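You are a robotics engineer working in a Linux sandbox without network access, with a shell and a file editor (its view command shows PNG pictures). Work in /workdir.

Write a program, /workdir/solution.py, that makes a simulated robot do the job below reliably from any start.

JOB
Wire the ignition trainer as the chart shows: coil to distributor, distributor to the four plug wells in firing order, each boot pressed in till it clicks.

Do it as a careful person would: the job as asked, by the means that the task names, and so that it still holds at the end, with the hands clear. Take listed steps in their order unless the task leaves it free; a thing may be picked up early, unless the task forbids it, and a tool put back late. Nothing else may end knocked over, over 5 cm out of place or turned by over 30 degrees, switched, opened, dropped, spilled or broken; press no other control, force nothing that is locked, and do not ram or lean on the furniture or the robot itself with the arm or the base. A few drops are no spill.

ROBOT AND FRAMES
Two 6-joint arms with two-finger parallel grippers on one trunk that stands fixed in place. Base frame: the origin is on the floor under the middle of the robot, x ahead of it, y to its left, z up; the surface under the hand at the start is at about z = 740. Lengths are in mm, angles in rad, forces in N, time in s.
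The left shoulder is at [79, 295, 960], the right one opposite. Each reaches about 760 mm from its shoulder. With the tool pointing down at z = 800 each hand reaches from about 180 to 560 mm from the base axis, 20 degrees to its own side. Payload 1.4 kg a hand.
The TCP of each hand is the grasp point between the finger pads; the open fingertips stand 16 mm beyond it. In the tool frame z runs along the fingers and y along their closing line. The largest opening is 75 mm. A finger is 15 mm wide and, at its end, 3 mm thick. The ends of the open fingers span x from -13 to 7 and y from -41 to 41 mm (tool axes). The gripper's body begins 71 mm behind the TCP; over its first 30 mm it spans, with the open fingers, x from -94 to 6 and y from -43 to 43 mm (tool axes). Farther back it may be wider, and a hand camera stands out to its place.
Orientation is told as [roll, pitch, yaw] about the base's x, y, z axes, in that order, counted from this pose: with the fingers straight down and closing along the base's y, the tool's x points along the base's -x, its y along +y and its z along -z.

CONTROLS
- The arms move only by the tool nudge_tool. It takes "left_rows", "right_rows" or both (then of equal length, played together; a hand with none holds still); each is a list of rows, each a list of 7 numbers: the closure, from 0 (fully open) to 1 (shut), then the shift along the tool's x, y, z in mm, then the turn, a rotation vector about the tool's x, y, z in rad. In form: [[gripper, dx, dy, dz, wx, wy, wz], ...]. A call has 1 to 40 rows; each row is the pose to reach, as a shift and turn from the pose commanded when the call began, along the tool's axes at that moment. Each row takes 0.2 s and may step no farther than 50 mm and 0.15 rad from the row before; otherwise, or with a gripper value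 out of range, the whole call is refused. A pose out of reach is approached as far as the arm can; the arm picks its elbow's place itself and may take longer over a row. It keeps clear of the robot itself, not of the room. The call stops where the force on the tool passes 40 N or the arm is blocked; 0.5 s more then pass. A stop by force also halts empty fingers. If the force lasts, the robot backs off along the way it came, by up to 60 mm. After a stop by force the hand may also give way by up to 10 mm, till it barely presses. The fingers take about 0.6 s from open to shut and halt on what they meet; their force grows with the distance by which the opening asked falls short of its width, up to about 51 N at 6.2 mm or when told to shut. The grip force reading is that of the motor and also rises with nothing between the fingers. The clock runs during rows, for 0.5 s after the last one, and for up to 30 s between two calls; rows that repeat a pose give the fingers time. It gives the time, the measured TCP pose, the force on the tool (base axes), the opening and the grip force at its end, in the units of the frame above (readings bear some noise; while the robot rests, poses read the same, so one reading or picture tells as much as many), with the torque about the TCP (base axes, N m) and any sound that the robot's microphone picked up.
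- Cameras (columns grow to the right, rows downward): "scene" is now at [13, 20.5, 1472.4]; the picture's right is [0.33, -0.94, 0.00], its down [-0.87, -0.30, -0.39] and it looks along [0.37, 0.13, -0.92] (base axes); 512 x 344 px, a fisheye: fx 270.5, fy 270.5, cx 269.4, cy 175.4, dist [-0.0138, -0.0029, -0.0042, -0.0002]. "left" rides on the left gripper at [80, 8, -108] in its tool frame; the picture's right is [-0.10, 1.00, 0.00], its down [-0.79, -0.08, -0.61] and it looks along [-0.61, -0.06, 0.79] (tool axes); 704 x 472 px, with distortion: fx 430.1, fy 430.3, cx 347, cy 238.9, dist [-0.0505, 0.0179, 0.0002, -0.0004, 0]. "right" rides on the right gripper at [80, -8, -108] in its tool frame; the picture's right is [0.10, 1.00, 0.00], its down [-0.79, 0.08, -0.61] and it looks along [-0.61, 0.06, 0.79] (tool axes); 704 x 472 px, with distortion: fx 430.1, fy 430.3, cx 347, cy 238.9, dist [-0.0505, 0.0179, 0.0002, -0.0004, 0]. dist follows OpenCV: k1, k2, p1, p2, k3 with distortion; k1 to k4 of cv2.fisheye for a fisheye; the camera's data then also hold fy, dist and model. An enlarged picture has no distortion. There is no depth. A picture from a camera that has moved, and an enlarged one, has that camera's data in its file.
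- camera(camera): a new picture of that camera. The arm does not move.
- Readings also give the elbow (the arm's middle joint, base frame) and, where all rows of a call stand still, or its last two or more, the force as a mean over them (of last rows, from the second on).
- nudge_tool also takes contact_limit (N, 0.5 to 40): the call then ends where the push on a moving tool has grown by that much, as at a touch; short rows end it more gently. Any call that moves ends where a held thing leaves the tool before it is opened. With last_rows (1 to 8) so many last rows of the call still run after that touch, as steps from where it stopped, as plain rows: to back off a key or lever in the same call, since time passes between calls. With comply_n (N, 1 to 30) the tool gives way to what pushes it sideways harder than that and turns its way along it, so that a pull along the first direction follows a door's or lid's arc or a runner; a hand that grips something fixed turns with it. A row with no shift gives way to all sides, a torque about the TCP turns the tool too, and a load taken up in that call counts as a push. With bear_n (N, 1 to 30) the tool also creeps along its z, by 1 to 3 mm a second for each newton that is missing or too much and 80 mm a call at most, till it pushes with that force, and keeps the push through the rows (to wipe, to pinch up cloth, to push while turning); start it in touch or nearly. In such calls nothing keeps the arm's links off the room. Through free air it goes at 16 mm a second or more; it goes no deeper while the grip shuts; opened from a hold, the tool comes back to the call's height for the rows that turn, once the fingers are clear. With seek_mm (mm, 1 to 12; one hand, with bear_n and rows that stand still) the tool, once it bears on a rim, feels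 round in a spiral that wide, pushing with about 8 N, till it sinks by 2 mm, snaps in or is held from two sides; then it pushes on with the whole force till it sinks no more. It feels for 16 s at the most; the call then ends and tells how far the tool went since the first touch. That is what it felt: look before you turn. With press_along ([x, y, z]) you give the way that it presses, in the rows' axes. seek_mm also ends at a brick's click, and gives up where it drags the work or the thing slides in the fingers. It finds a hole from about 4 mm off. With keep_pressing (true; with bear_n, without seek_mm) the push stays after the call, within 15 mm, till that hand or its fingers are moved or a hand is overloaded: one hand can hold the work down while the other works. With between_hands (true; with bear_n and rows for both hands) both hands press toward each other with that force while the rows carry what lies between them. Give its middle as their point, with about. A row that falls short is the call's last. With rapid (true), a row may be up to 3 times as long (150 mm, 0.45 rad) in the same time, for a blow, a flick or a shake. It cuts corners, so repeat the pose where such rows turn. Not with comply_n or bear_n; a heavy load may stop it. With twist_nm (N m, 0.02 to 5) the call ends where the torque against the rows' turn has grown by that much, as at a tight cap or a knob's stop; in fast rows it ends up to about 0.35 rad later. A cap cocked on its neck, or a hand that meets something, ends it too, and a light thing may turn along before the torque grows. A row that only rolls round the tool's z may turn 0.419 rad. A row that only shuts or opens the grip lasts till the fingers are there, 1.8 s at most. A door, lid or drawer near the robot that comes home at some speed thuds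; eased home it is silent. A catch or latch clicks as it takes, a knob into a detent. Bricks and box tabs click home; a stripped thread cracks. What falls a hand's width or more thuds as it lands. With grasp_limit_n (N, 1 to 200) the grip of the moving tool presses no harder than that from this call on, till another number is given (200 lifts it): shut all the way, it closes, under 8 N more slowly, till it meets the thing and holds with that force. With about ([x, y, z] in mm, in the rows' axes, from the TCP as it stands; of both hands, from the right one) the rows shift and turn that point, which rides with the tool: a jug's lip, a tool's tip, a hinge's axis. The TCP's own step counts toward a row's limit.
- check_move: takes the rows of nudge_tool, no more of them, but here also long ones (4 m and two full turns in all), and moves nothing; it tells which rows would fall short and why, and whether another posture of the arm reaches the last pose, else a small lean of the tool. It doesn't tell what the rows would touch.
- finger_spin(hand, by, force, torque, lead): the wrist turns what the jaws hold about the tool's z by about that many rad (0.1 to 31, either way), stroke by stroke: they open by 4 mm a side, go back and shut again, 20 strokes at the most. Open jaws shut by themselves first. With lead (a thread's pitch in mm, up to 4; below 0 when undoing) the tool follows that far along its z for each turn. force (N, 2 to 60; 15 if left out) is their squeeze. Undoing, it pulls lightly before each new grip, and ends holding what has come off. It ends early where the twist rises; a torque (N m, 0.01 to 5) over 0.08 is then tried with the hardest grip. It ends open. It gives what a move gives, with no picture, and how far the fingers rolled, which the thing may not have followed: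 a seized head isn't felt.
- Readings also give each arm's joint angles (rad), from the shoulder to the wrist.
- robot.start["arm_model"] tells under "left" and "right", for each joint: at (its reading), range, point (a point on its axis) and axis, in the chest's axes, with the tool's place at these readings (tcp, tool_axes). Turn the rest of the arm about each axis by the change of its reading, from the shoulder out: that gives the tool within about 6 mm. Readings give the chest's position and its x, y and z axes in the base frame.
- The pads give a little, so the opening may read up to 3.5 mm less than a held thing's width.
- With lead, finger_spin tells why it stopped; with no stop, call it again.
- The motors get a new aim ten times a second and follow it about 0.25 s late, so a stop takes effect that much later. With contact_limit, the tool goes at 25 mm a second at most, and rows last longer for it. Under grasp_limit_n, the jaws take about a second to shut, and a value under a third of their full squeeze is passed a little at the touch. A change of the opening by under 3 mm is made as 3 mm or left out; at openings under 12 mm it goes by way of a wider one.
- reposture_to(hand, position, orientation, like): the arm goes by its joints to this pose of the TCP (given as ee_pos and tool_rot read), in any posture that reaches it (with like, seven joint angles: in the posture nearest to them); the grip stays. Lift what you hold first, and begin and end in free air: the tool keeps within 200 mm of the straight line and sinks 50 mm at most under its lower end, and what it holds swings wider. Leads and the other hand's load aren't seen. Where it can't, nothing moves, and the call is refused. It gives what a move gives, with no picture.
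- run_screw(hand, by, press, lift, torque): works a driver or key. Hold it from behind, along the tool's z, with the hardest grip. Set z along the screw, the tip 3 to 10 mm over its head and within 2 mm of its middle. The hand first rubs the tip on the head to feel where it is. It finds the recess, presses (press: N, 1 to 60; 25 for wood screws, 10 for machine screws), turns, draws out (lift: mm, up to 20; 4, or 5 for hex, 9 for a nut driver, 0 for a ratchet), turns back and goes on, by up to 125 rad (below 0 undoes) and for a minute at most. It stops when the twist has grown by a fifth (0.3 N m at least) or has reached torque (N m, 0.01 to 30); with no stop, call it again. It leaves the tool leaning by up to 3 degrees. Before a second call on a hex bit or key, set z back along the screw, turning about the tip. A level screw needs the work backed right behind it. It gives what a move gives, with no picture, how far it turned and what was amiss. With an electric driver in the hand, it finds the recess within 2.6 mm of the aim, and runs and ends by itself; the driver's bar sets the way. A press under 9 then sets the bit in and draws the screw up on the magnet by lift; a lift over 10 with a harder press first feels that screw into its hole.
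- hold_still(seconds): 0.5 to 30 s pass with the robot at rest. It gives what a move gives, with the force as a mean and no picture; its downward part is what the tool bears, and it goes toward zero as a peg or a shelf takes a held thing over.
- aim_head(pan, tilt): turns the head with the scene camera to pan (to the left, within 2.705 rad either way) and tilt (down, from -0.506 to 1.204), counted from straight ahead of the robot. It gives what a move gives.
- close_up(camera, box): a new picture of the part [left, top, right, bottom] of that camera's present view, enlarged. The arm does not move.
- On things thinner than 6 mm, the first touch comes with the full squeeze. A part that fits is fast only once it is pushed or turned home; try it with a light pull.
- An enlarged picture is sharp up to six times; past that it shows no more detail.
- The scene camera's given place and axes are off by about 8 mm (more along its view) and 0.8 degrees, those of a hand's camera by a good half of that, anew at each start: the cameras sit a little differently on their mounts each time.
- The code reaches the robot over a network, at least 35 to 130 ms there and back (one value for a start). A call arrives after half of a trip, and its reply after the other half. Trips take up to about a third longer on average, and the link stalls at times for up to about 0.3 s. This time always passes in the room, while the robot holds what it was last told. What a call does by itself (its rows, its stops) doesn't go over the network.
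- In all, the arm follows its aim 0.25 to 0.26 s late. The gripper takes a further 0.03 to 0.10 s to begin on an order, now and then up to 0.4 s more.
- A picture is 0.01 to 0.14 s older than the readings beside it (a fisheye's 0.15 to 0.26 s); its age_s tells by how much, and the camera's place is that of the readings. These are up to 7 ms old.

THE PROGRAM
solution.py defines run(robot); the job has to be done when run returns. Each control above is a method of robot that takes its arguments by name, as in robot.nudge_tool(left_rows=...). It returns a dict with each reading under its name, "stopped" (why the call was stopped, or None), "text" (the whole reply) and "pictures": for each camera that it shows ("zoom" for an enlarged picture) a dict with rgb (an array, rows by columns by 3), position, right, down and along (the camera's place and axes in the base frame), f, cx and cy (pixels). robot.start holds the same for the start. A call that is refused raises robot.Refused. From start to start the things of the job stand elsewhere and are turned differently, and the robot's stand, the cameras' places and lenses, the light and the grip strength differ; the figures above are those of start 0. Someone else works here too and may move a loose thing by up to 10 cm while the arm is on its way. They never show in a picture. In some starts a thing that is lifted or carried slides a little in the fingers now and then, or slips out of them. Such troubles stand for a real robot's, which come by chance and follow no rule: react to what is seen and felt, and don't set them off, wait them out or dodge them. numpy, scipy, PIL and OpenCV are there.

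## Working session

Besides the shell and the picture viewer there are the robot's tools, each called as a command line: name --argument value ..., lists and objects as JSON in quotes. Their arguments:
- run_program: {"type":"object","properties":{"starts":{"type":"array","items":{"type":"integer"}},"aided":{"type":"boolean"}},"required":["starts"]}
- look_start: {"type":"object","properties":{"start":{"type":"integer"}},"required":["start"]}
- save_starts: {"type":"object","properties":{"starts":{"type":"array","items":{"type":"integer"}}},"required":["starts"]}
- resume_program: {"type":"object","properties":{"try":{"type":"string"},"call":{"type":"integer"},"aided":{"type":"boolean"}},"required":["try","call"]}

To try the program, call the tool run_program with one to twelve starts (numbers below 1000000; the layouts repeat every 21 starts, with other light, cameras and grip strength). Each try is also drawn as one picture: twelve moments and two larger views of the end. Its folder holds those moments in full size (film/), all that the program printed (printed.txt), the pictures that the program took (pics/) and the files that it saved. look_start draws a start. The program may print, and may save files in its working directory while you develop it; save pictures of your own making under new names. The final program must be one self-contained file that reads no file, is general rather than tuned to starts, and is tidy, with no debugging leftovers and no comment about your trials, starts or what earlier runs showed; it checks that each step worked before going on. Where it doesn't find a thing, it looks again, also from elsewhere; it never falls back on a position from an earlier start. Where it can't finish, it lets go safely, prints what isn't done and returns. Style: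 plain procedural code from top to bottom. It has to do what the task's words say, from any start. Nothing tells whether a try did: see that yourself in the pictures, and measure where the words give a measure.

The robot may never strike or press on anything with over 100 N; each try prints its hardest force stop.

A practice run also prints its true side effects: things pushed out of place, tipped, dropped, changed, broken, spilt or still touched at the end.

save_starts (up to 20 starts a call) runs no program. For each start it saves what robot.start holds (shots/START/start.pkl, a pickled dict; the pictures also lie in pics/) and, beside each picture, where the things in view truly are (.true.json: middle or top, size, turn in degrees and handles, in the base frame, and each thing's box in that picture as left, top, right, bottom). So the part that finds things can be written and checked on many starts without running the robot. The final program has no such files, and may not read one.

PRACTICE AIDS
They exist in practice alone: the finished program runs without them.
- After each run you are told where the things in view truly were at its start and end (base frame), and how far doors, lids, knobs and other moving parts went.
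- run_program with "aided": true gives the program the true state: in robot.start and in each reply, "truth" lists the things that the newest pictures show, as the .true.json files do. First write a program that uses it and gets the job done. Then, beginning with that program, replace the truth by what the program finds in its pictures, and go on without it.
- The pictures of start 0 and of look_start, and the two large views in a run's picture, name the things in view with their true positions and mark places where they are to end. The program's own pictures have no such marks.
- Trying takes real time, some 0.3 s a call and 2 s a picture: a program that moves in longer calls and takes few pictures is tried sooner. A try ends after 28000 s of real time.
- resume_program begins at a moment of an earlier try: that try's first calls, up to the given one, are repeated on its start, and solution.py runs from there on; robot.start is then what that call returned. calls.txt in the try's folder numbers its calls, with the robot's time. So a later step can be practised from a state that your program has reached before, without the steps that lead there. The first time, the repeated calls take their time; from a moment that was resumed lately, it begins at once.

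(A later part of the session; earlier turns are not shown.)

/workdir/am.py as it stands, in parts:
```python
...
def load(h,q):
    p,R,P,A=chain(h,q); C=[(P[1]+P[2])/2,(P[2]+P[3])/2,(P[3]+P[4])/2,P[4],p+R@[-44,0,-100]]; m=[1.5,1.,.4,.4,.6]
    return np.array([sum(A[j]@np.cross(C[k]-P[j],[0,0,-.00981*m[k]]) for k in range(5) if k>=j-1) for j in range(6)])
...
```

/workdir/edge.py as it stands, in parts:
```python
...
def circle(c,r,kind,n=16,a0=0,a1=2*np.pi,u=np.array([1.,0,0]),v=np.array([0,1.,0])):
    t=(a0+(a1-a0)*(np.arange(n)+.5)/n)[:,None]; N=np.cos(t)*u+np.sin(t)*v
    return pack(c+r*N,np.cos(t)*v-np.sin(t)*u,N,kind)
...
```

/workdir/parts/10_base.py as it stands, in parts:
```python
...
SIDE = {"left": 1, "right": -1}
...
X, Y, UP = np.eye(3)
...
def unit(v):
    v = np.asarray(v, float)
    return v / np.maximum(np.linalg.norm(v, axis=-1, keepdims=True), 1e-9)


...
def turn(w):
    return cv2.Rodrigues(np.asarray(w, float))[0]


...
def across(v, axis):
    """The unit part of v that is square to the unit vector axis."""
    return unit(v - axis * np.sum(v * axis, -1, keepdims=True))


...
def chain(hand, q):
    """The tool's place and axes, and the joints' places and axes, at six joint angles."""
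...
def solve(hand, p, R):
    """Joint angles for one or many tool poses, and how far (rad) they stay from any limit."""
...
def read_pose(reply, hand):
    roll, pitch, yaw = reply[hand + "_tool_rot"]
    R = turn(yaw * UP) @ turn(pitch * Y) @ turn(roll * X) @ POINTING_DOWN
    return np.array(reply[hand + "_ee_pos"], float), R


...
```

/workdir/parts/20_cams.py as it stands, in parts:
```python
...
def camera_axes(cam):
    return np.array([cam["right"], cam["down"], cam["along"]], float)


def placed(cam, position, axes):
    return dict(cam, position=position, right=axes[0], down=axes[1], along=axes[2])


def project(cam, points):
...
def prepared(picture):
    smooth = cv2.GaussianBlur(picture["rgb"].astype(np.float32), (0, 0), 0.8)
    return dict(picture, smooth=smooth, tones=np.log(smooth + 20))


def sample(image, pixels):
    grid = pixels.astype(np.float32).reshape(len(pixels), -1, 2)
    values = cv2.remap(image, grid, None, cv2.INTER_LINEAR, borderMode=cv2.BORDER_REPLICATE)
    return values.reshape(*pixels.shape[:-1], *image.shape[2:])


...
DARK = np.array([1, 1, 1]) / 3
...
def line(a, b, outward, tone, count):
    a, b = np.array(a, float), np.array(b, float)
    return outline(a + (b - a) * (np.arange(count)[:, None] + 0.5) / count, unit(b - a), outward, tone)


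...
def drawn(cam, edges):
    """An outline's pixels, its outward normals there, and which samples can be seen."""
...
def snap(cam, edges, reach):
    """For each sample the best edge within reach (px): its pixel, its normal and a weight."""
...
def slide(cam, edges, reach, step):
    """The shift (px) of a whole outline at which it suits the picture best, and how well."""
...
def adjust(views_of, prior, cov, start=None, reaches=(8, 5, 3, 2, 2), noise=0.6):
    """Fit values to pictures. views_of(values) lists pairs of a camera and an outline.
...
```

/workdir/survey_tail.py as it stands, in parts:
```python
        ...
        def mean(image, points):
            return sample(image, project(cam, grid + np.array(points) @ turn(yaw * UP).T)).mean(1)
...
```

View /workdir/v/m.png

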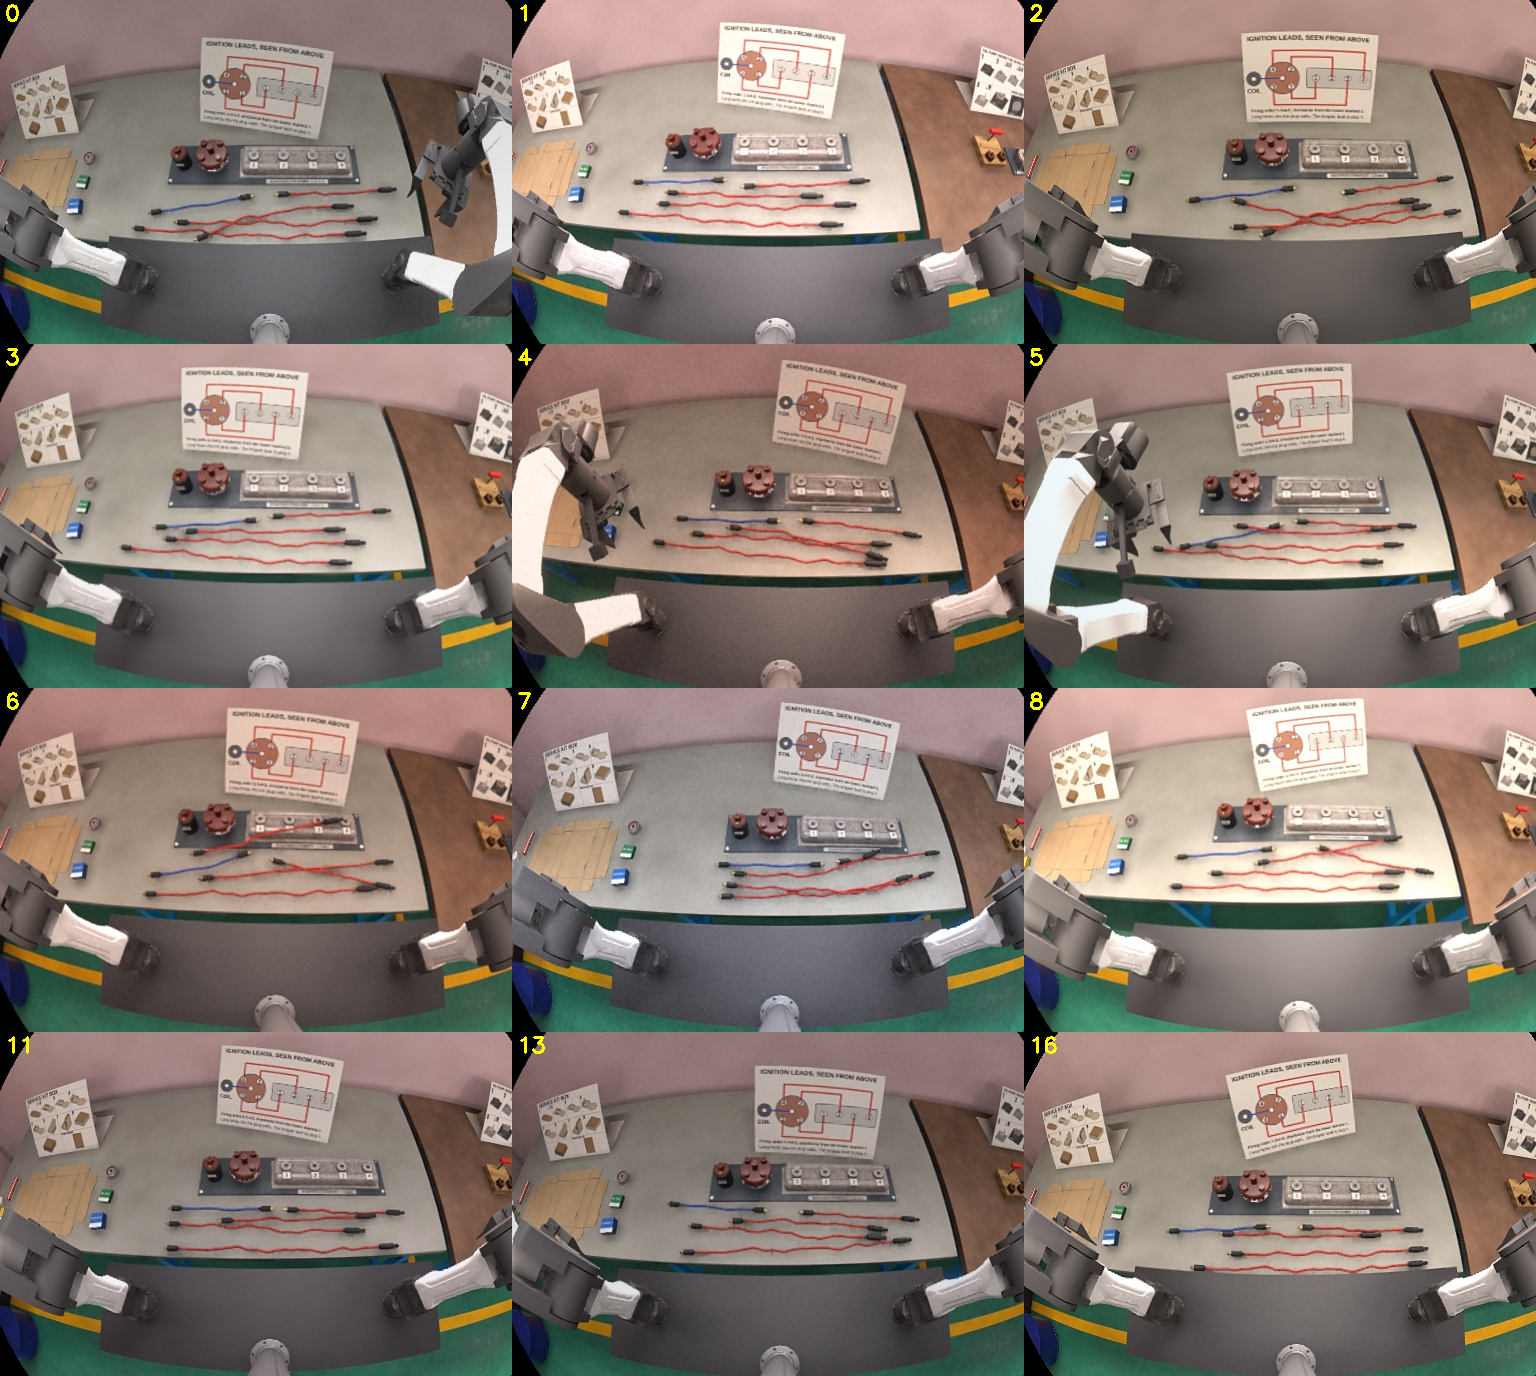

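```bash
cd /workdir; head -12 runs/011_start4/calls.txt | cut -c1-400; cat runs/011_start4/log.txt; python - <<'E'
import pickle,numpy as np
np.set_printoptions(precision=2,suppress=True,linewidth=160)
for s in (0,4,5,1):
    d=pickle.load(open(f'runs/011_start{s}/survey.pkl','rb'))
    st=d['start']
    print(s,[ (st[h+'_ee_pos'],st[h+'_tool_rot'],st[h+'_joint angles']) for h in ('left','right')])
    for h in ('left','right'):
        for r,p in d[h][:2]: print('  ',h,r[h+'_ee_pos'],r[h+'_tool_rot'],r[h+'_joint angles'],r['stopped'],[l for l in r['text'].split('\n') if not l.startswith(('left','right','chest','head','time'))])
E
```

```text
1 1.8 s nudge_tool
2 3.2 s nudge_tool
3 5.3 s nudge_tool
4 7.5 s nudge_tool
5 8.8 s aim_head
6 8.9 s camera
7 10.1 s close_up
8 10.1 s close_up
9 10.2 s close_up
10 10.2 s close_up
11 10.3 s close_up
12 10.3 s close_up
1.1563718 -0.03000000000000025 [500.  65.   0.]
0 [([324.8, 226.4, 1003.5], [0.007, -0.005, -0.002], [0.239, 0.173, 0.0, 1.543, 1.422, 1.58, 0.237]), ([265.4, -69.6, 1023.8], [0.0, -0.01, 0.005], [0.75, 0.271, 0.0, 1.34, 1.524, 1.578, 0.745])]
   left [235.3, 161.4, 894.3] [-0.002, -0.005, -0.448] [0.634, 0.033, 0.0, 2.136, 0.965, 1.571, 0.183] None []
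   left [302.9, 86.1, 816.1] [0.007, -0.447, 0.195] [0.808, 0.272, 0.0, 2.211, 0.412, 1.948, 0.958] None []
   right [76.0, 62.8, 878.9] [-0.009, -0.007, 0.791] [1.457, 0.532, 0.0, 1.552, 1.058, 1.583, 0.667] None []
   right [75.7, 63.1, 878.8] [-0.009, -0.009, 0.791] [1.457, 0.532, 0.0, 1.552, 1.056, 1.583, 0.667] None []
4 [([262.3, 80.2, 1024.4], [0.002, -0.007, -0.005], [0.733, 0.236, 0.0, 1.382, 1.518, 1.578, 0.728]), ([288.2, -162.4, 1003.8], [-0.002, 0.014, 0.005], [0.466, 0.141, 0.0, 1.583, 1.431, 1.567, 0.461])]
   left [99.5, -157.7, 898.0] [0.003, -0.018, -0.848] [1.436, 1.009, 0.0, 0.649, 1.471, 1.583, 0.588] None []
   left [100.7, -160.5, 897.2] [0.002, -0.026, -0.837] [1.435, 1.014, 0.0, 0.642, 1.464, 1.587, 0.597] None []
   right [299.1, -219.8, 880.6] [0.006, -0.012, 0.314] [0.318, 0.157, 0.0, 2.058, 0.913, 1.566, 0.003] None []
   right [367.2, -143.8, 803.9] [0.009, -0.41, -0.183] [0.515, 0.342, 0.0, 2.178, 0.293, 1.824, 0.656] None []
5 [([245.9, 122.2, 1032.6], [0.002, -0.007, -0.003], [0.663, 0.086, 0.0, 1.527, 1.525, 1.576, 0.658]), ([284.4, -170.9, 1003.3], [-0.007, 0.012, 0.005], [0.45, 0.113, 0.0, 1.614, 1.428, 1.573, 0.445])]
   left [55.2, -131.6, 896.5] [0.005, -0.016, -1.072] [1.541, 0.833, 0.0, 0.977, 1.319, 1.583, 0.468] None []
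   left [59.5, -154.9, 886.0] [0.022, -0.119, -0.946] [1.548, 0.848, 0.0, 0.981, 1.227, 1.656, 0.6] None []
   right [267.3, -137.7, 877.9] [0.0, 0.012, 0.328] [0.614, 0.215, 0.0, 2.004, 0.934, 1.567, 0.286] None []
   right [320.8, -70.7, 816.8] [-0.014, -0.305, -0.06] [0.742, 0.389, 0.0, 2.026, 0.518, 1.798, 0.78] None []
1 [([277.8, 184.3, 1003.4], [-0.007, 0.0, 0.0], [0.412, 0.054, 0.0, 1.677, 1.407, 1.564, 0.414]), ([264.0, -73.8, 1004.0], [0.0, -0.007, 0.005], [0.742, 0.244, 0.0, 1.452, 1.438, 1.576, 0.738])]
   left [278.3, 200.3, 897.1] [-0.007, -0.018, -0.438] [0.426, 0.086, 0.0, 2.068, 0.97, 1.562, -0.014] None []
   left [347.9, 122.5, 820.5] [-0.016, -0.456, 0.213] [0.621, 0.269, 0.0, 2.206, 0.339, 1.892, 0.777] None []
   right [239.8, -0.2, 875.9] [0.002, -0.005, 0.349] [0.958, 0.485, 0.0, 1.637, 1.014, 1.573, 0.609] None []
   right [302.9, 78.3, 798.2] [0.0, -0.398, -0.143] [1.049, 0.759, 0.0, 1.503, 0.726, 1.939, 1.164] None []
```

```bash
cd /workdir; ls runs/011_start4 runs/011_start4/pics | head -40; cat runs/011_start4/printed.txt | head; sed -n 1,40p runs/011_start0/calls.txt | tr '\n' ';'; echo; sed -n 1,40p runs/011_start1/calls.txt | tr '\n' ';'
```

```text
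runs/011_start4:
calls.txt
film
film.png
log.txt
pics
printed.txt
solution.py
survey.pkl

runs/011_start4/pics:
000_left.json
000_left.png
000_right.json
000_right.png
000_scene.json
000_scene.png
007_scene.json
007_scene.png
008_zoom.json
008_zoom.png
009_zoom.json
009_zoom.png
010_zoom.json
010_zoom.png
011_zoom.json
011_zoom.png
012_zoom.json
012_zoom.png
013_zoom.json
013_zoom.png
014_zoom.json
014_zoom.png
018_left.json
018_left.png
020_left.json
020_left.png
022_left.json
022_left.png
024_left.json
1 1.8 s nudge_tool;2 4.0 s nudge_tool;3 5.8 s nudge_tool;4 7.3 s nudge_tool;5 8.6 s aim_head;6 8.7 s camera;7 9.9 s close_up;8 10.0 s close_up;9 10.1 s close_up;10 10.1 s close_up;11 10.2 s close_up;12 10.3 s close_up;13 10.3 s close_up;14 12.5 s nudge_tool;15 15.1 s nudge_tool;16 15.1 s camera;17 17.5 s nudge_tool;18 17.6 s camera;19 20.5 s nudge_tool;20 20.6 s camera;21 22.4 s nudge_tool;22 22.4 s camera;23 25.2 s nudge_tool;24 27.4 s nudge_tool;25 29.7 s nudge_tool;26 29.8 s camera;27 30.6 s nudge_tool;28 30.6 s camera;29 31.4 s nudge_tool;30 31.5 s camera;31 32.6 s nudge_tool;32 32.7 s camera;33 34.3 s nudge_tool;
1 1.8 s nudge_tool;2 4.0 s nudge_tool;3 6.1 s nudge_tool;4 8.3 s nudge_tool;5 9.5 s aim_head;6 9.5 s camera;7 10.9 s close_up;8 11.0 s close_up;9 11.1 s close_up;10 11.1 s close_up;11 11.2 s close_up;12 11.2 s close_up;13 11.2 s close_up;14 13.4 s nudge_tool;15 15.8 s nudge_tool;16 15.8 s camera;17 18.2 s nudge_tool;18 18.3 s camera;19 21.2 s nudge_tool;20 21.3 s camera;21 23.1 s nudge_tool;22 23.2 s camera;23 25.9 s nudge_tool;24 28.1 s nudge_tool;25 31.1 s nudge_tool;26 31.1 s camera;27 33.3 s nudge_tool;28 33.3 s camera;29 36.3 s nudge_tool;30 36.4 s camera;31 38.0 s nudge_tool;32 38.0 s camera;33 41.9 s nudge_tool;
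```

```bash
cd /workdir
cat > P.py <<'E'
"""dev: load all parts into one namespace"""
import glob,pickle
for _f in sorted(glob.glob('/workdir/parts/[0-9]*.py')): exec(compile(open(_f).read(),_f,'exec'))
np.set_printoptions(precision=2,suppress=True,linewidth=160)
def surveys():
    out={}
    for f in glob.glob('/workdir/runs/*_start*/survey.pkl'): out[int(f.split('start')[1].split('/')[0])]=f
    return dict(sorted(out.items()))
def load(f): return pickle.load(open(f,'rb'))
def overlay(c,E,scale=1,colour=(0,255,0),im=None):
    if im is None: im=cv2.resize(c['rgb'][...,::-1],None,fx=scale,fy=scale,interpolation=cv2.INTER_CUBIC).copy()
    uv,n,ok=drawn(c,E)
    for p in uv[ok]: cv2.circle(im,tuple(np.round(((p+.5)*scale-.5)*16).astype(int)),16,colour,-1,cv2.LINE_AA,4)
    return im
def sheet(ims,cols,name='m',width=None):
    if width: ims=[cv2.resize(i,(width,int(i.shape[0]*width/i.shape[1])),interpolation=cv2.INTER_AREA) for i in ims]
    H=max(i.shape[0] for i in ims); W=max(i.shape[1] for i in ims); rows=-(-len(ims)//cols)
    out=np.zeros((rows*H,cols*W,3),np.uint8)
    for k,i in enumerate(ims): out[k//cols*H:k//cols*H+i.shape[0],k%cols*W:k%cols*W+i.shape[1]]=i
    cv2.imwrite(f'/workdir/v/{name}.png',out)
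def label(im,t): cv2.putText(im,str(t),(5,20),0,0.6,(0,255,255),2); return im
E
cat > s2.py <<'E'
from P import *
import re
ims=[]
for s,f in surveys().items():
    d=load(f); o=np.array([float(v) for v in re.findall(r'[-\d.]+',open(f.replace('survey.pkl','log.txt')).read().split('[')[1].split(']')[0])])
    xs=o[0]-np.arange(20,310,1.2); ys=o[1]+np.arange(380,-620,-1.2)
    G=np.stack(np.broadcast_arrays(xs[:,None],ys[None],746.),-1)
    im=sample(d['scene']['rgb'],project(d['scene'],G)); best=np.full(G.shape[:2],1e9)
    for c in d['leads']:
        uv=project(c,G); k=np.abs(uv-256).max(-1); use=(k<254)&(k<best); im[use]=sample(cv2.GaussianBlur(c['rgb'],(0,0),.7),uv)[use]; best=np.minimum(best,k)
    ims.append(label(im[...,::-1].copy(),s))
sheet(ims,2)
E
python s2.py
```

```text
(no output)
```

View /workdir/v/m.png

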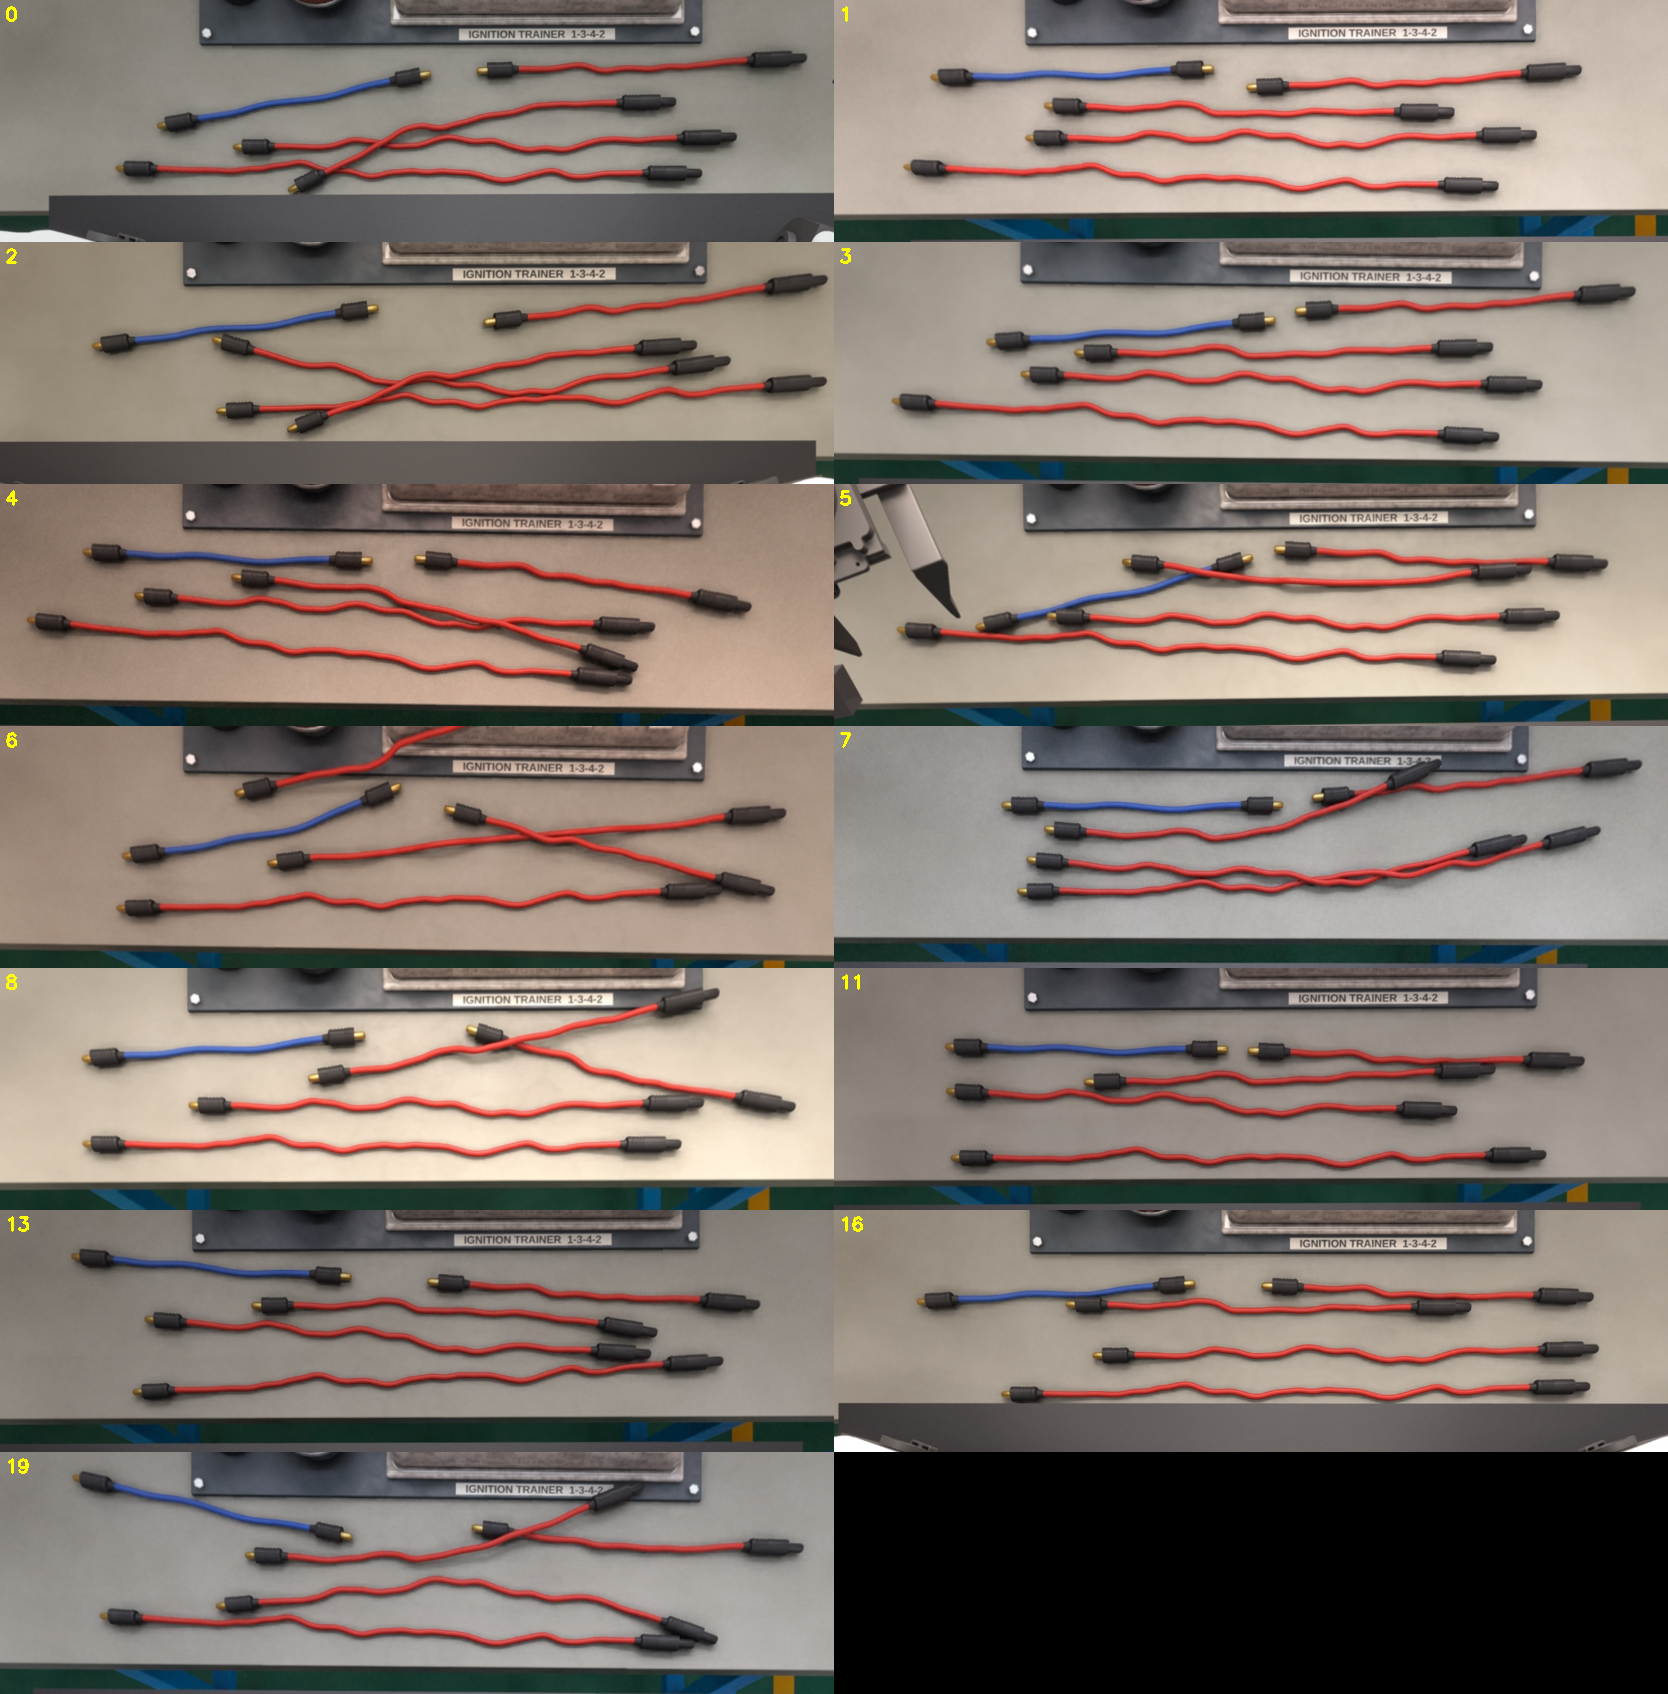

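```bash
cd /workdir
cat > s3.py <<'E'
from P import *
d=load(surveys()[3])
sheet([p['rgb'][...,::-1] for h in SIDE for r,p in d[h][:3]],2)
E
python s3.py
```

```text
(no output)
```

View /workdir/v/m.png

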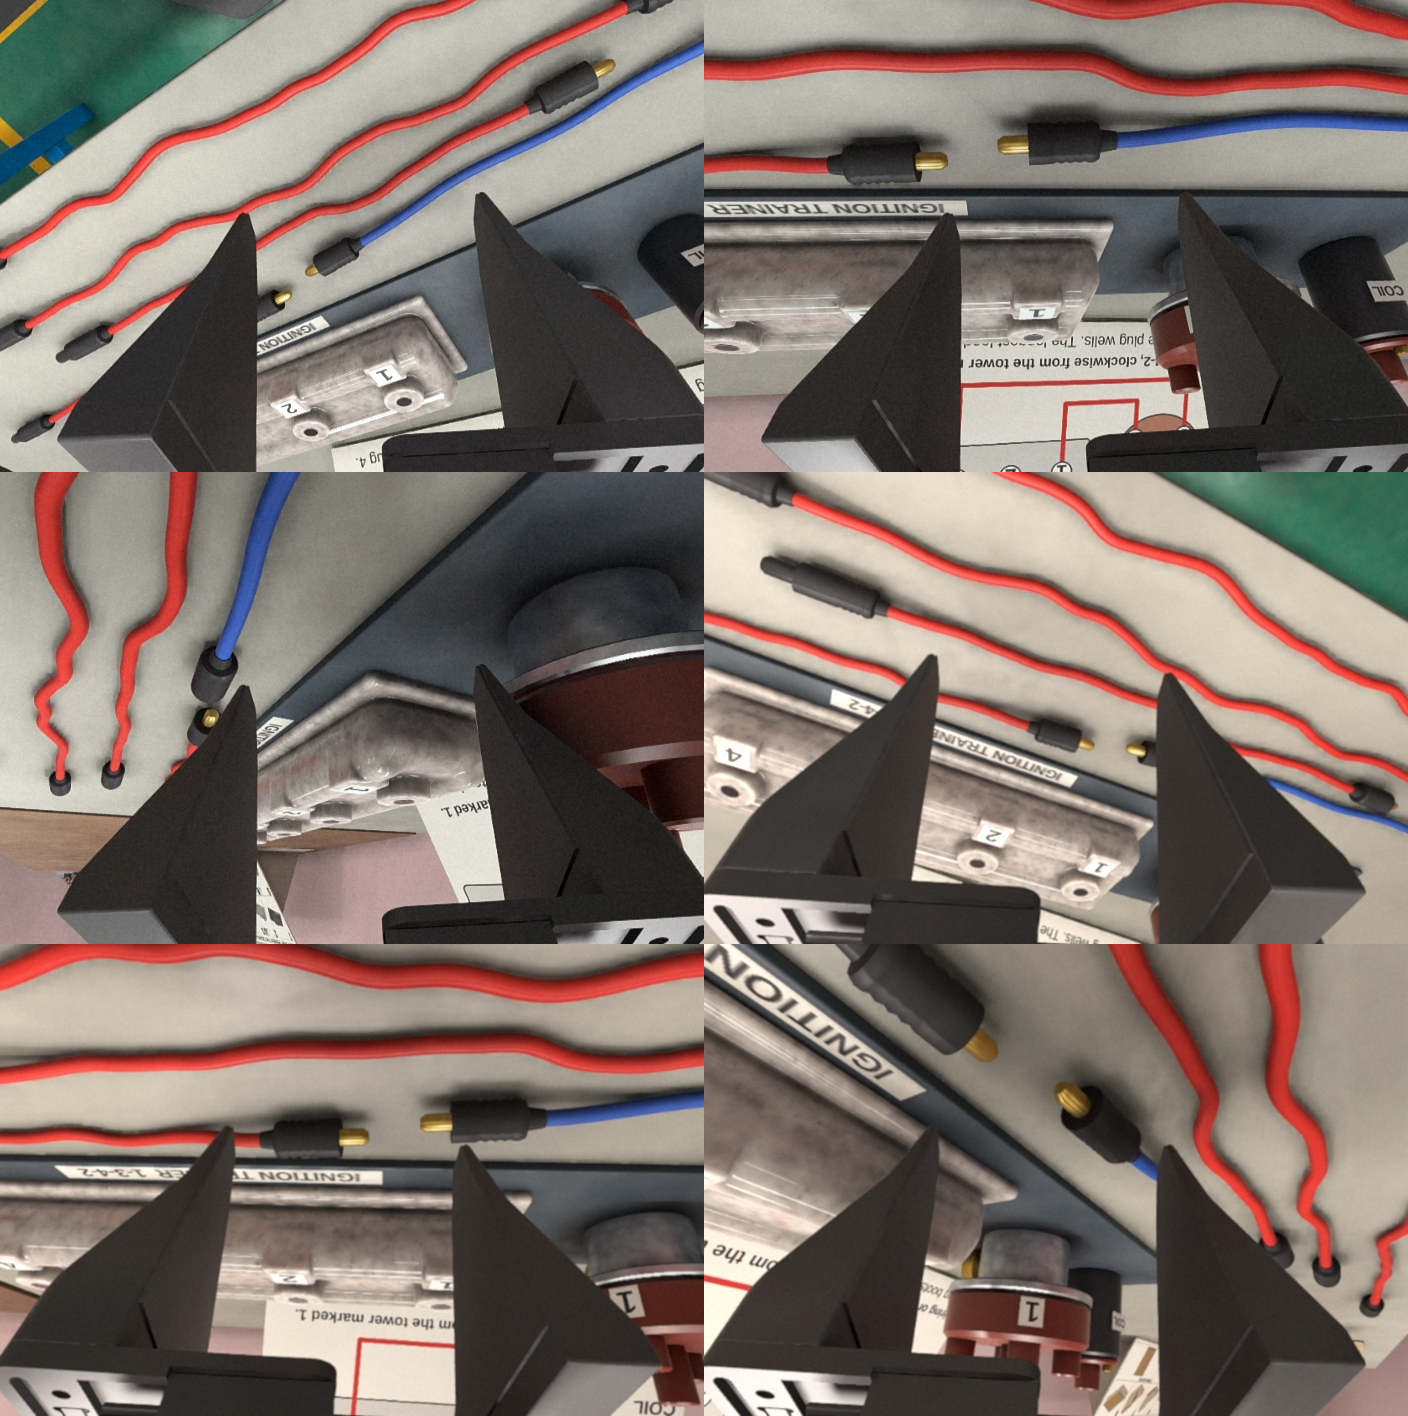

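```bash
cd /workdir; cat > s4.py <<'E'
from P import *
acc={h:[] for h in SIDE}
for s in range(20):
    st=load(f'shots/{s}/start.pkl')
    for h in SIDE:
        c=st['pictures'][h]; p,R=read_pose(st,h)
        if s<2: print(h,R.T@(c['position']-p),camera_axes(c)@R,c['f'],c['cx'],c['cy'])
        acc[h].append((c,p,R))
ims=[]
for s in (1,3):
  for h in SIDE:
    c,p,R=acc[h][s]; im=(255*(c['rgb'][...,::-1]/255.)**.55).astype(np.uint8); im=cv2.resize(im,None,fx=1.25,fy=1.25)
    for sg in (1,-1):
        for P_ in ([6,37.5,16],[6,40.5,16],[-5,37.5,16],[6,37.5,0],[6,37.5,-20],[6,37.5,-40],[6,37.5,-60],[6,60,-60],[-94,37.5,-62]):
            uv=project(c,p+R@(np.array(P_)*[1,sg,1]))*1.25; cv2.circle(im,tuple(uv.astype(int)),2,(0,255,0),-1)
    ims.append(im[200:])
sheet(ims,2)
E
python s4.py
```

```text
left [  80.78    7.89 -107.85] [[-0.1   1.    0.  ]
 [-0.79 -0.08 -0.61]
 [-0.61 -0.06  0.79]] 430.1 347.0 238.9
right [  80.26   -6.89 -108.31] [[ 0.1   1.   -0.  ]
 [-0.79  0.08 -0.61]
 [-0.61  0.06  0.79]] 430.1 347.0 238.9
left [  80.4     7.45 -107.75] [[-0.1   1.    0.  ]
 [-0.79 -0.08 -0.61]
 [-0.61 -0.06  0.79]] 430.1 347.0 238.9
right [  79.29   -6.9  -106.86] [[ 0.1   1.    0.  ]
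 [-0.79  0.08 -0.61]
 [-0.61  0.06  0.79]] 430.1 347.0 238.9
```

View /workdir/v/m.png

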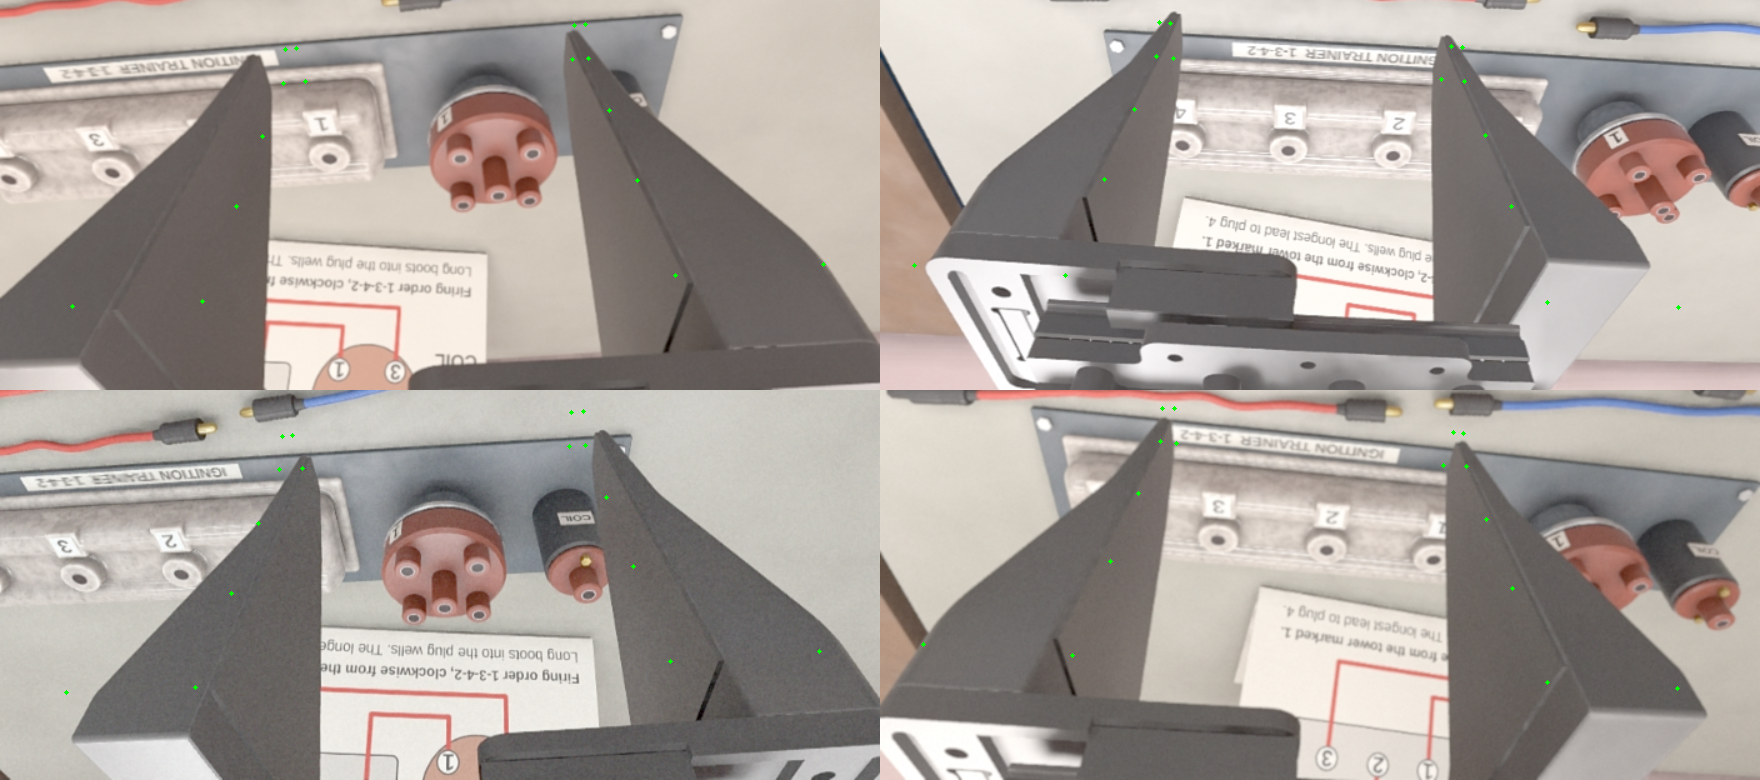

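```bash
cd /workdir; cat > s5.py <<'E'
from P import *
# which reading is steady?
for h in SIDE:
    A=[];B=[];C=[]
    for s,f in surveys().items():
        for r,c in load(f)[h]:
            q=np.delete(r[h+'_joint angles'],2); p,R=chain(h,q)[:2]; p2,R2=read_pose(r,h)
            A.append(np.r_[R.T@(c['position']-p),(camera_axes(c)@R)[2]*1000]); B.append(np.r_[R2.T@(c['position']-p2),(camera_axes(c)@R2)[2]*1000]); C.append(np.r_[p2-p,1000*(solve(h,p2,R2)[0]-q)])
    print(h,np.mean(A,0),np.std(A,0),np.std(B,0),np.mean(C,0),np.std(C,0),sep='\n  ')
    print(np.round(camera_axes(c)@R,4).tolist(),c['position'],c['along'])
E
python s5.py
```

```text
left
  [  79.96    7.86 -107.89 -609.06  -59.62  790.89]
  [0.55 0.52 0.3  1.22 0.92 0.96]
  [0.53 0.45 0.27 0.98 1.02 0.75]
  [ 0.   -0.02 -0.08 -0.09  0.    0.39 -0.41 -0.17 -0.05]
  [0.27 0.29 0.31 0.69 1.25 1.94 1.5  0.88 1.07]
[[-0.0958, 0.9954, 0.0017], [-0.7872, -0.0746, -0.6123], [-0.6093, -0.06, 0.7907]] [277.4  88.9 919.8] [ 0.44 -0.62 -0.65]
right
  [  79.49   -7.63 -108.11 -609.     59.82  790.91]
  [0.59 0.65 0.5  1.14 1.   0.87]
  [0.53 0.68 0.51 1.04 1.07 0.8 ]
  [-0.06  0.   -0.07  0.08  0.19  0.04  0.04 -0.11  0.08]
  [0.29 0.21 0.22 0.69 0.83 1.44 1.45 0.71 0.85]
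[[0.0982, 0.9951, -0.0012], [-0.7883, 0.077, -0.6105], [-0.6074, 0.0609, 0.792]] [236.3  89.4 922.7] [ 0.58  0.59 -0.57]
```

```bash
cd /workdir; cat > s6.py <<'E'
from P import *
from scipy.optimize import least_squares
def mount(h):
    s=SIDE[h]; along=unit([-0.609,-0.06*s,0.791]); right=unit([-0.0975*s,0.995,0]); right=across(right,along)
    return np.array([79.8,7.8*s,-108]),np.array([right,np.cross(along,right),along])
def cam_in_tool(c,h,e):
    p,A=mount(h); return placed(c,p+e[:3],A@turn(e[3:]).T)
# geometry: outer ridge (x=6): thickness at z; back ridge (y=inner): x at z
ZO=np.array([16,6,-4,-14,-28,-40]); ZI=np.array([16,10,4,-10,-30,-45])
g0=np.r_[3,4,6,10,16,21, -3,-11,-17,-32,-56,-74.,16]
def fingers(g,half=37.5):
    out=[]
    for s in (1,-1):
        O=np.c_[np.full(6,6.),s*(half+g[:6]),ZO]; I=np.c_[g[6:12],np.full(6,s*half),ZI]
        for k in range(5):
            out.append(line(O[k],O[k+1],s*Y,DARK,4)); out.append(line(I[k],I[k+1],-s*Y-0.2*X,DARK,4))
        out.append(line([3,s*(half+.3),g[12]],[5,s*(half+2.5),g[12]],UP,DARK,4))
    return np.concatenate(out)
pics=[]
for s in range(20):
    st=load(f'shots/{s}/start.pkl')
    for h in SIDE: pics.append((s,h,prepared(st['pictures'][h])))
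SP=np.r_[[5.]*3,[.008]*3]
es=[]
for s,h,c in pics:
    best=[]
    for dz in (-8,-4,0,4,8):
        e=np.r_[dz*mount(h)[1][2],0,0,0]; cc=cam_in_tool(c,h,e); E=fingers(g0); E=E[E[:,0,2]>-15]
        sh,m=slide(cc,E,45,2.); e[:3]-=sh@mount(h)[1][:2]*(140-dz)/430; best.append((m,e))
    es.append(max(best,key=lambda b:b[0])[1])
g=g0
for it in range(4):
    sup=[]
    for k,(s,h,c) in enumerate(pics):
        es[k],cov,su=adjust(lambda e:[(cam_in_tool(c,h,e),fingers(g))],np.zeros(6),np.diag(SP**2),es[k],(8,5,3) if it<1 else (3,2)); sup.append(su)
    obs=[snap(cam_in_tool(c,h,es[k]),fingers(g),4 if it<2 else 2) for k,(s,h,c) in enumerate(pics)]
    def res(x):
        E=fingers(x[:13])[:,0]; r=[]
        for k,(s,h,c) in enumerate(pics):
            e=x[13+6*k:19+6*k]; f,n,w=obs[k]; r+=[w*np.sum((project(cam_in_tool(c,h,e),E)-f)*n,1)/.6,e/SP]
        return np.concatenate(r+[[(x[12]-16)/.3,(x[0]-3)/.2]])
    x=least_squares(res,np.r_[g,np.concatenate(es)],loss='soft_l1',x_scale=np.r_[np.ones(13),np.tile(SP/5,40)],max_nfev=8).x
    g=x[:13]; es=list(x[13:].reshape(-1,6)); print(g,np.mean(sup),np.min(sup),'\n',np.mean(es,0)*[1,1,1,1e3,1e3,1e3],np.std(es,0)*[1,1,1,1e3,1e3,1e3])
sheet([overlay(cam_in_tool(pics[k][2],pics[k][1],es[k]),fingers(g),1.2)[200:] for k in (2,3,6,7)],2)
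E
time python s6.py
```

```text
[  2.94   4.98   6.55   9.63  15.85  20.91  -4.06 -11.92 -16.3  -30.73 -56.06 -73.99  17.32] 0.4522174444581217 0.20968986306610693 
 [ 0.95  0.28  1.79 -1.39 -7.36  0.48] [3.74 3.45 4.66 5.28 2.62 3.51]
[  2.82   4.72   6.36   9.29  15.49  20.52  -7.16 -11.86 -17.21 -25.62 -59.26 -69.93  19.21] 0.6225861117648435 0.3681632012699756 
 [ 0.62  0.3   1.7  -1.16 -6.34  0.55] [3.76 3.31 4.72 5.36 4.97 2.61]
[  2.66   4.43   6.01   8.89  14.93  19.81  -8.48 -14.08 -19.36 -27.86 -62.92 -70.79  20.69] 0.7454991024250066 0.4088562521067532 
 [-1.2   0.42  2.49 -0.53  3.91  0.86] [3.59 3.51 4.79 4.63 4.77 7.51]
[  2.72   4.47   6.05   9.12  15.18  20.01  -9.9  -15.44 -20.38 -28.79 -63.11 -71.24  21.75] 0.7607928202258488 0.40305375417073575 
 [-1.5   0.35  3.69 -0.37  4.77  0.31] [3.58 3.31 4.75 3.93 4.74 6.41]
real	0m51.619s
user	0m51.677s
sys	0m1.063s
```

View /workdir/v/m.png

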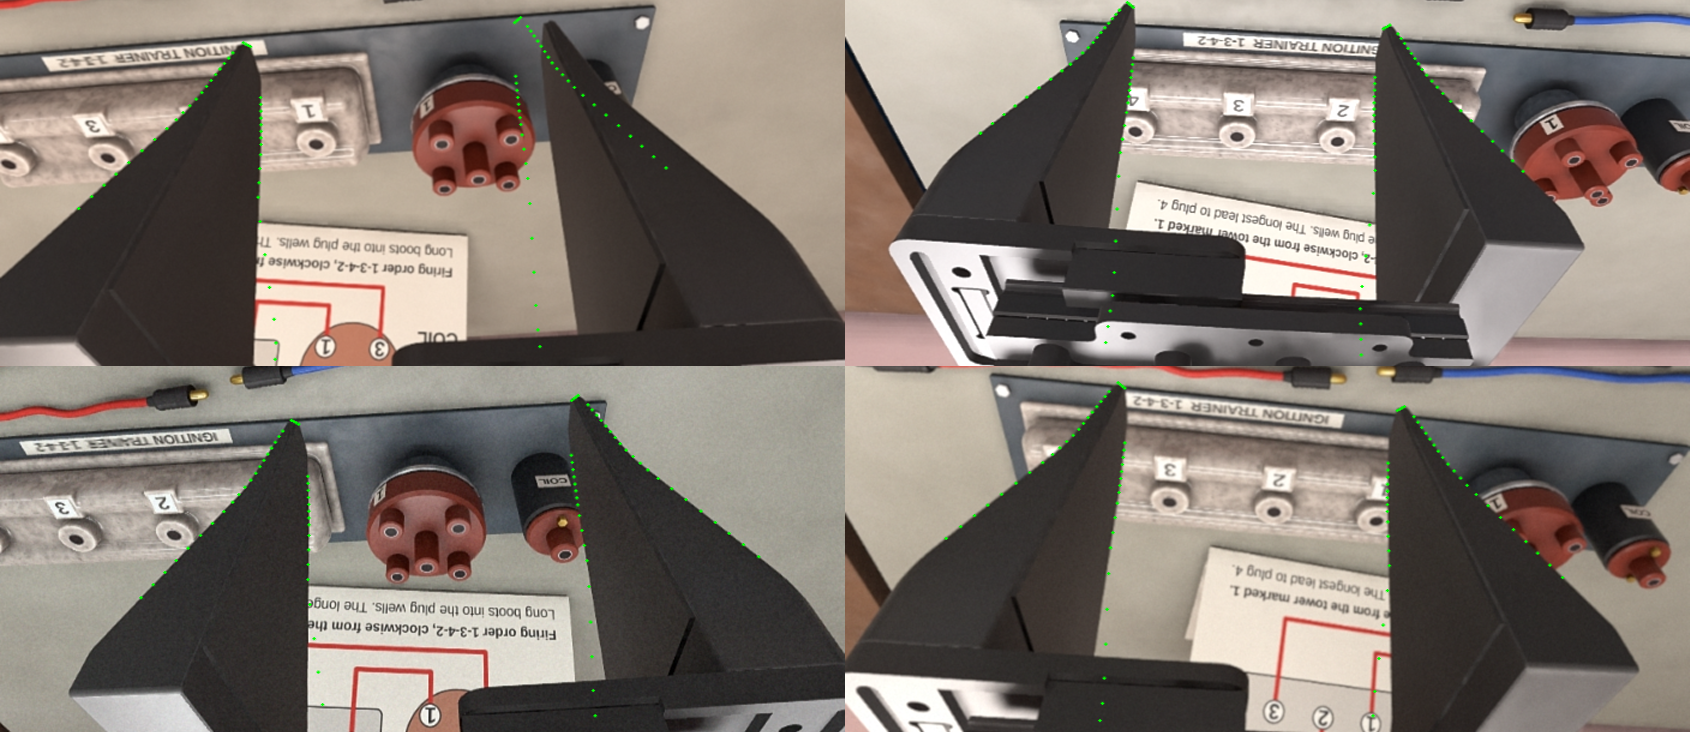

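```bash
cd /workdir; python - <<'E'
s=open('s6.py').read()
s=s.replace("ZO=np.array([16,6,-4,-14,-28,-40]); ZI=np.array([16,10,4,-10,-30,-45])","ZO=np.array([16,8,0,-8,-24,-40]); ZI=np.array([16,12,6,-2,-16,-34])")
s=s.replace("g0=np.r_[3,4,6,10,16,21, -3,-11,-17,-32,-56,-74.,16]","g0=np.r_[3,4.8,6.3,8.9,16,22, 2,-6,-13,-21,-36,-56.,16]")
s=s.replace("np.full(6,6.)","np.full(6,6.5)").replace("-s*Y-0.2*X","-s*Y-0.5*X+0.5*UP").replace("[3,s*(half+.3),g[12]],[5,s*(half+2.5),g[12]]","[6.5,s*(half+.3),16],[6.5,s*(half+2.5),16]")
s=s.replace("E=E[E[:,0,2]>-15]","").replace("(-8,-4,0,4,8)","np.arange(-12,13,2.)").replace("[(x[12]-16)/.3,(x[0]-3)/.2]","[(x[12]-16)/.3]").replace("s*(half+g[:6])","s*(half+np.r_[3,g[1:6]])")
open('s6.py','w').write(s)
E
time python s6.py
```

```text
[  3.     4.46   5.97   7.18  14.09  21.06  -1.2   -7.85 -12.68 -17.88 -29.47 -59.82  16.  ] 0.4828170462088151 0.3839084155631788 
 [  1.73  -0.03   1.24  -1.01 -10.93   0.21] [4.23 3.27 5.59 3.48 5.96 3.49]
[  3.     4.08   5.6    6.66  12.59  19.26  -4.24  -8.59 -13.62 -20.43 -28.51 -62.44  16.  ] 0.8209533967935677 0.6024342110662749 
 [-1.03 -0.41  0.09 -1.81  8.93 -2.63] [4.19 3.19 5.6  5.07 4.47 5.36]
[-1108.16     4.06     5.63     6.76    12.88    19.7     -4.72    -8.33   -13.9    -20.13   -28.49   -58.68    16.  ] 0.8474509104092917 0.6169243790886619 
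 [-0.25 -0.22  0.88 -0.93  1.42 -1.56] [4.24 3.31 5.56 4.5  4.39 6.16]
[11126.05     4.05     5.62     6.76    12.9     19.72    -4.84    -8.4    -13.97   -20.21   -28.46   -56.79    16.  ] 0.854713745794513 0.7127370234691736 
 [-0.24 -0.25  0.99 -0.92  1.18 -1.72] [4.23 3.21 5.56 4.27 4.38 5.96]
real	0m57.019s
user	0m56.779s
sys	0m1.277s
```

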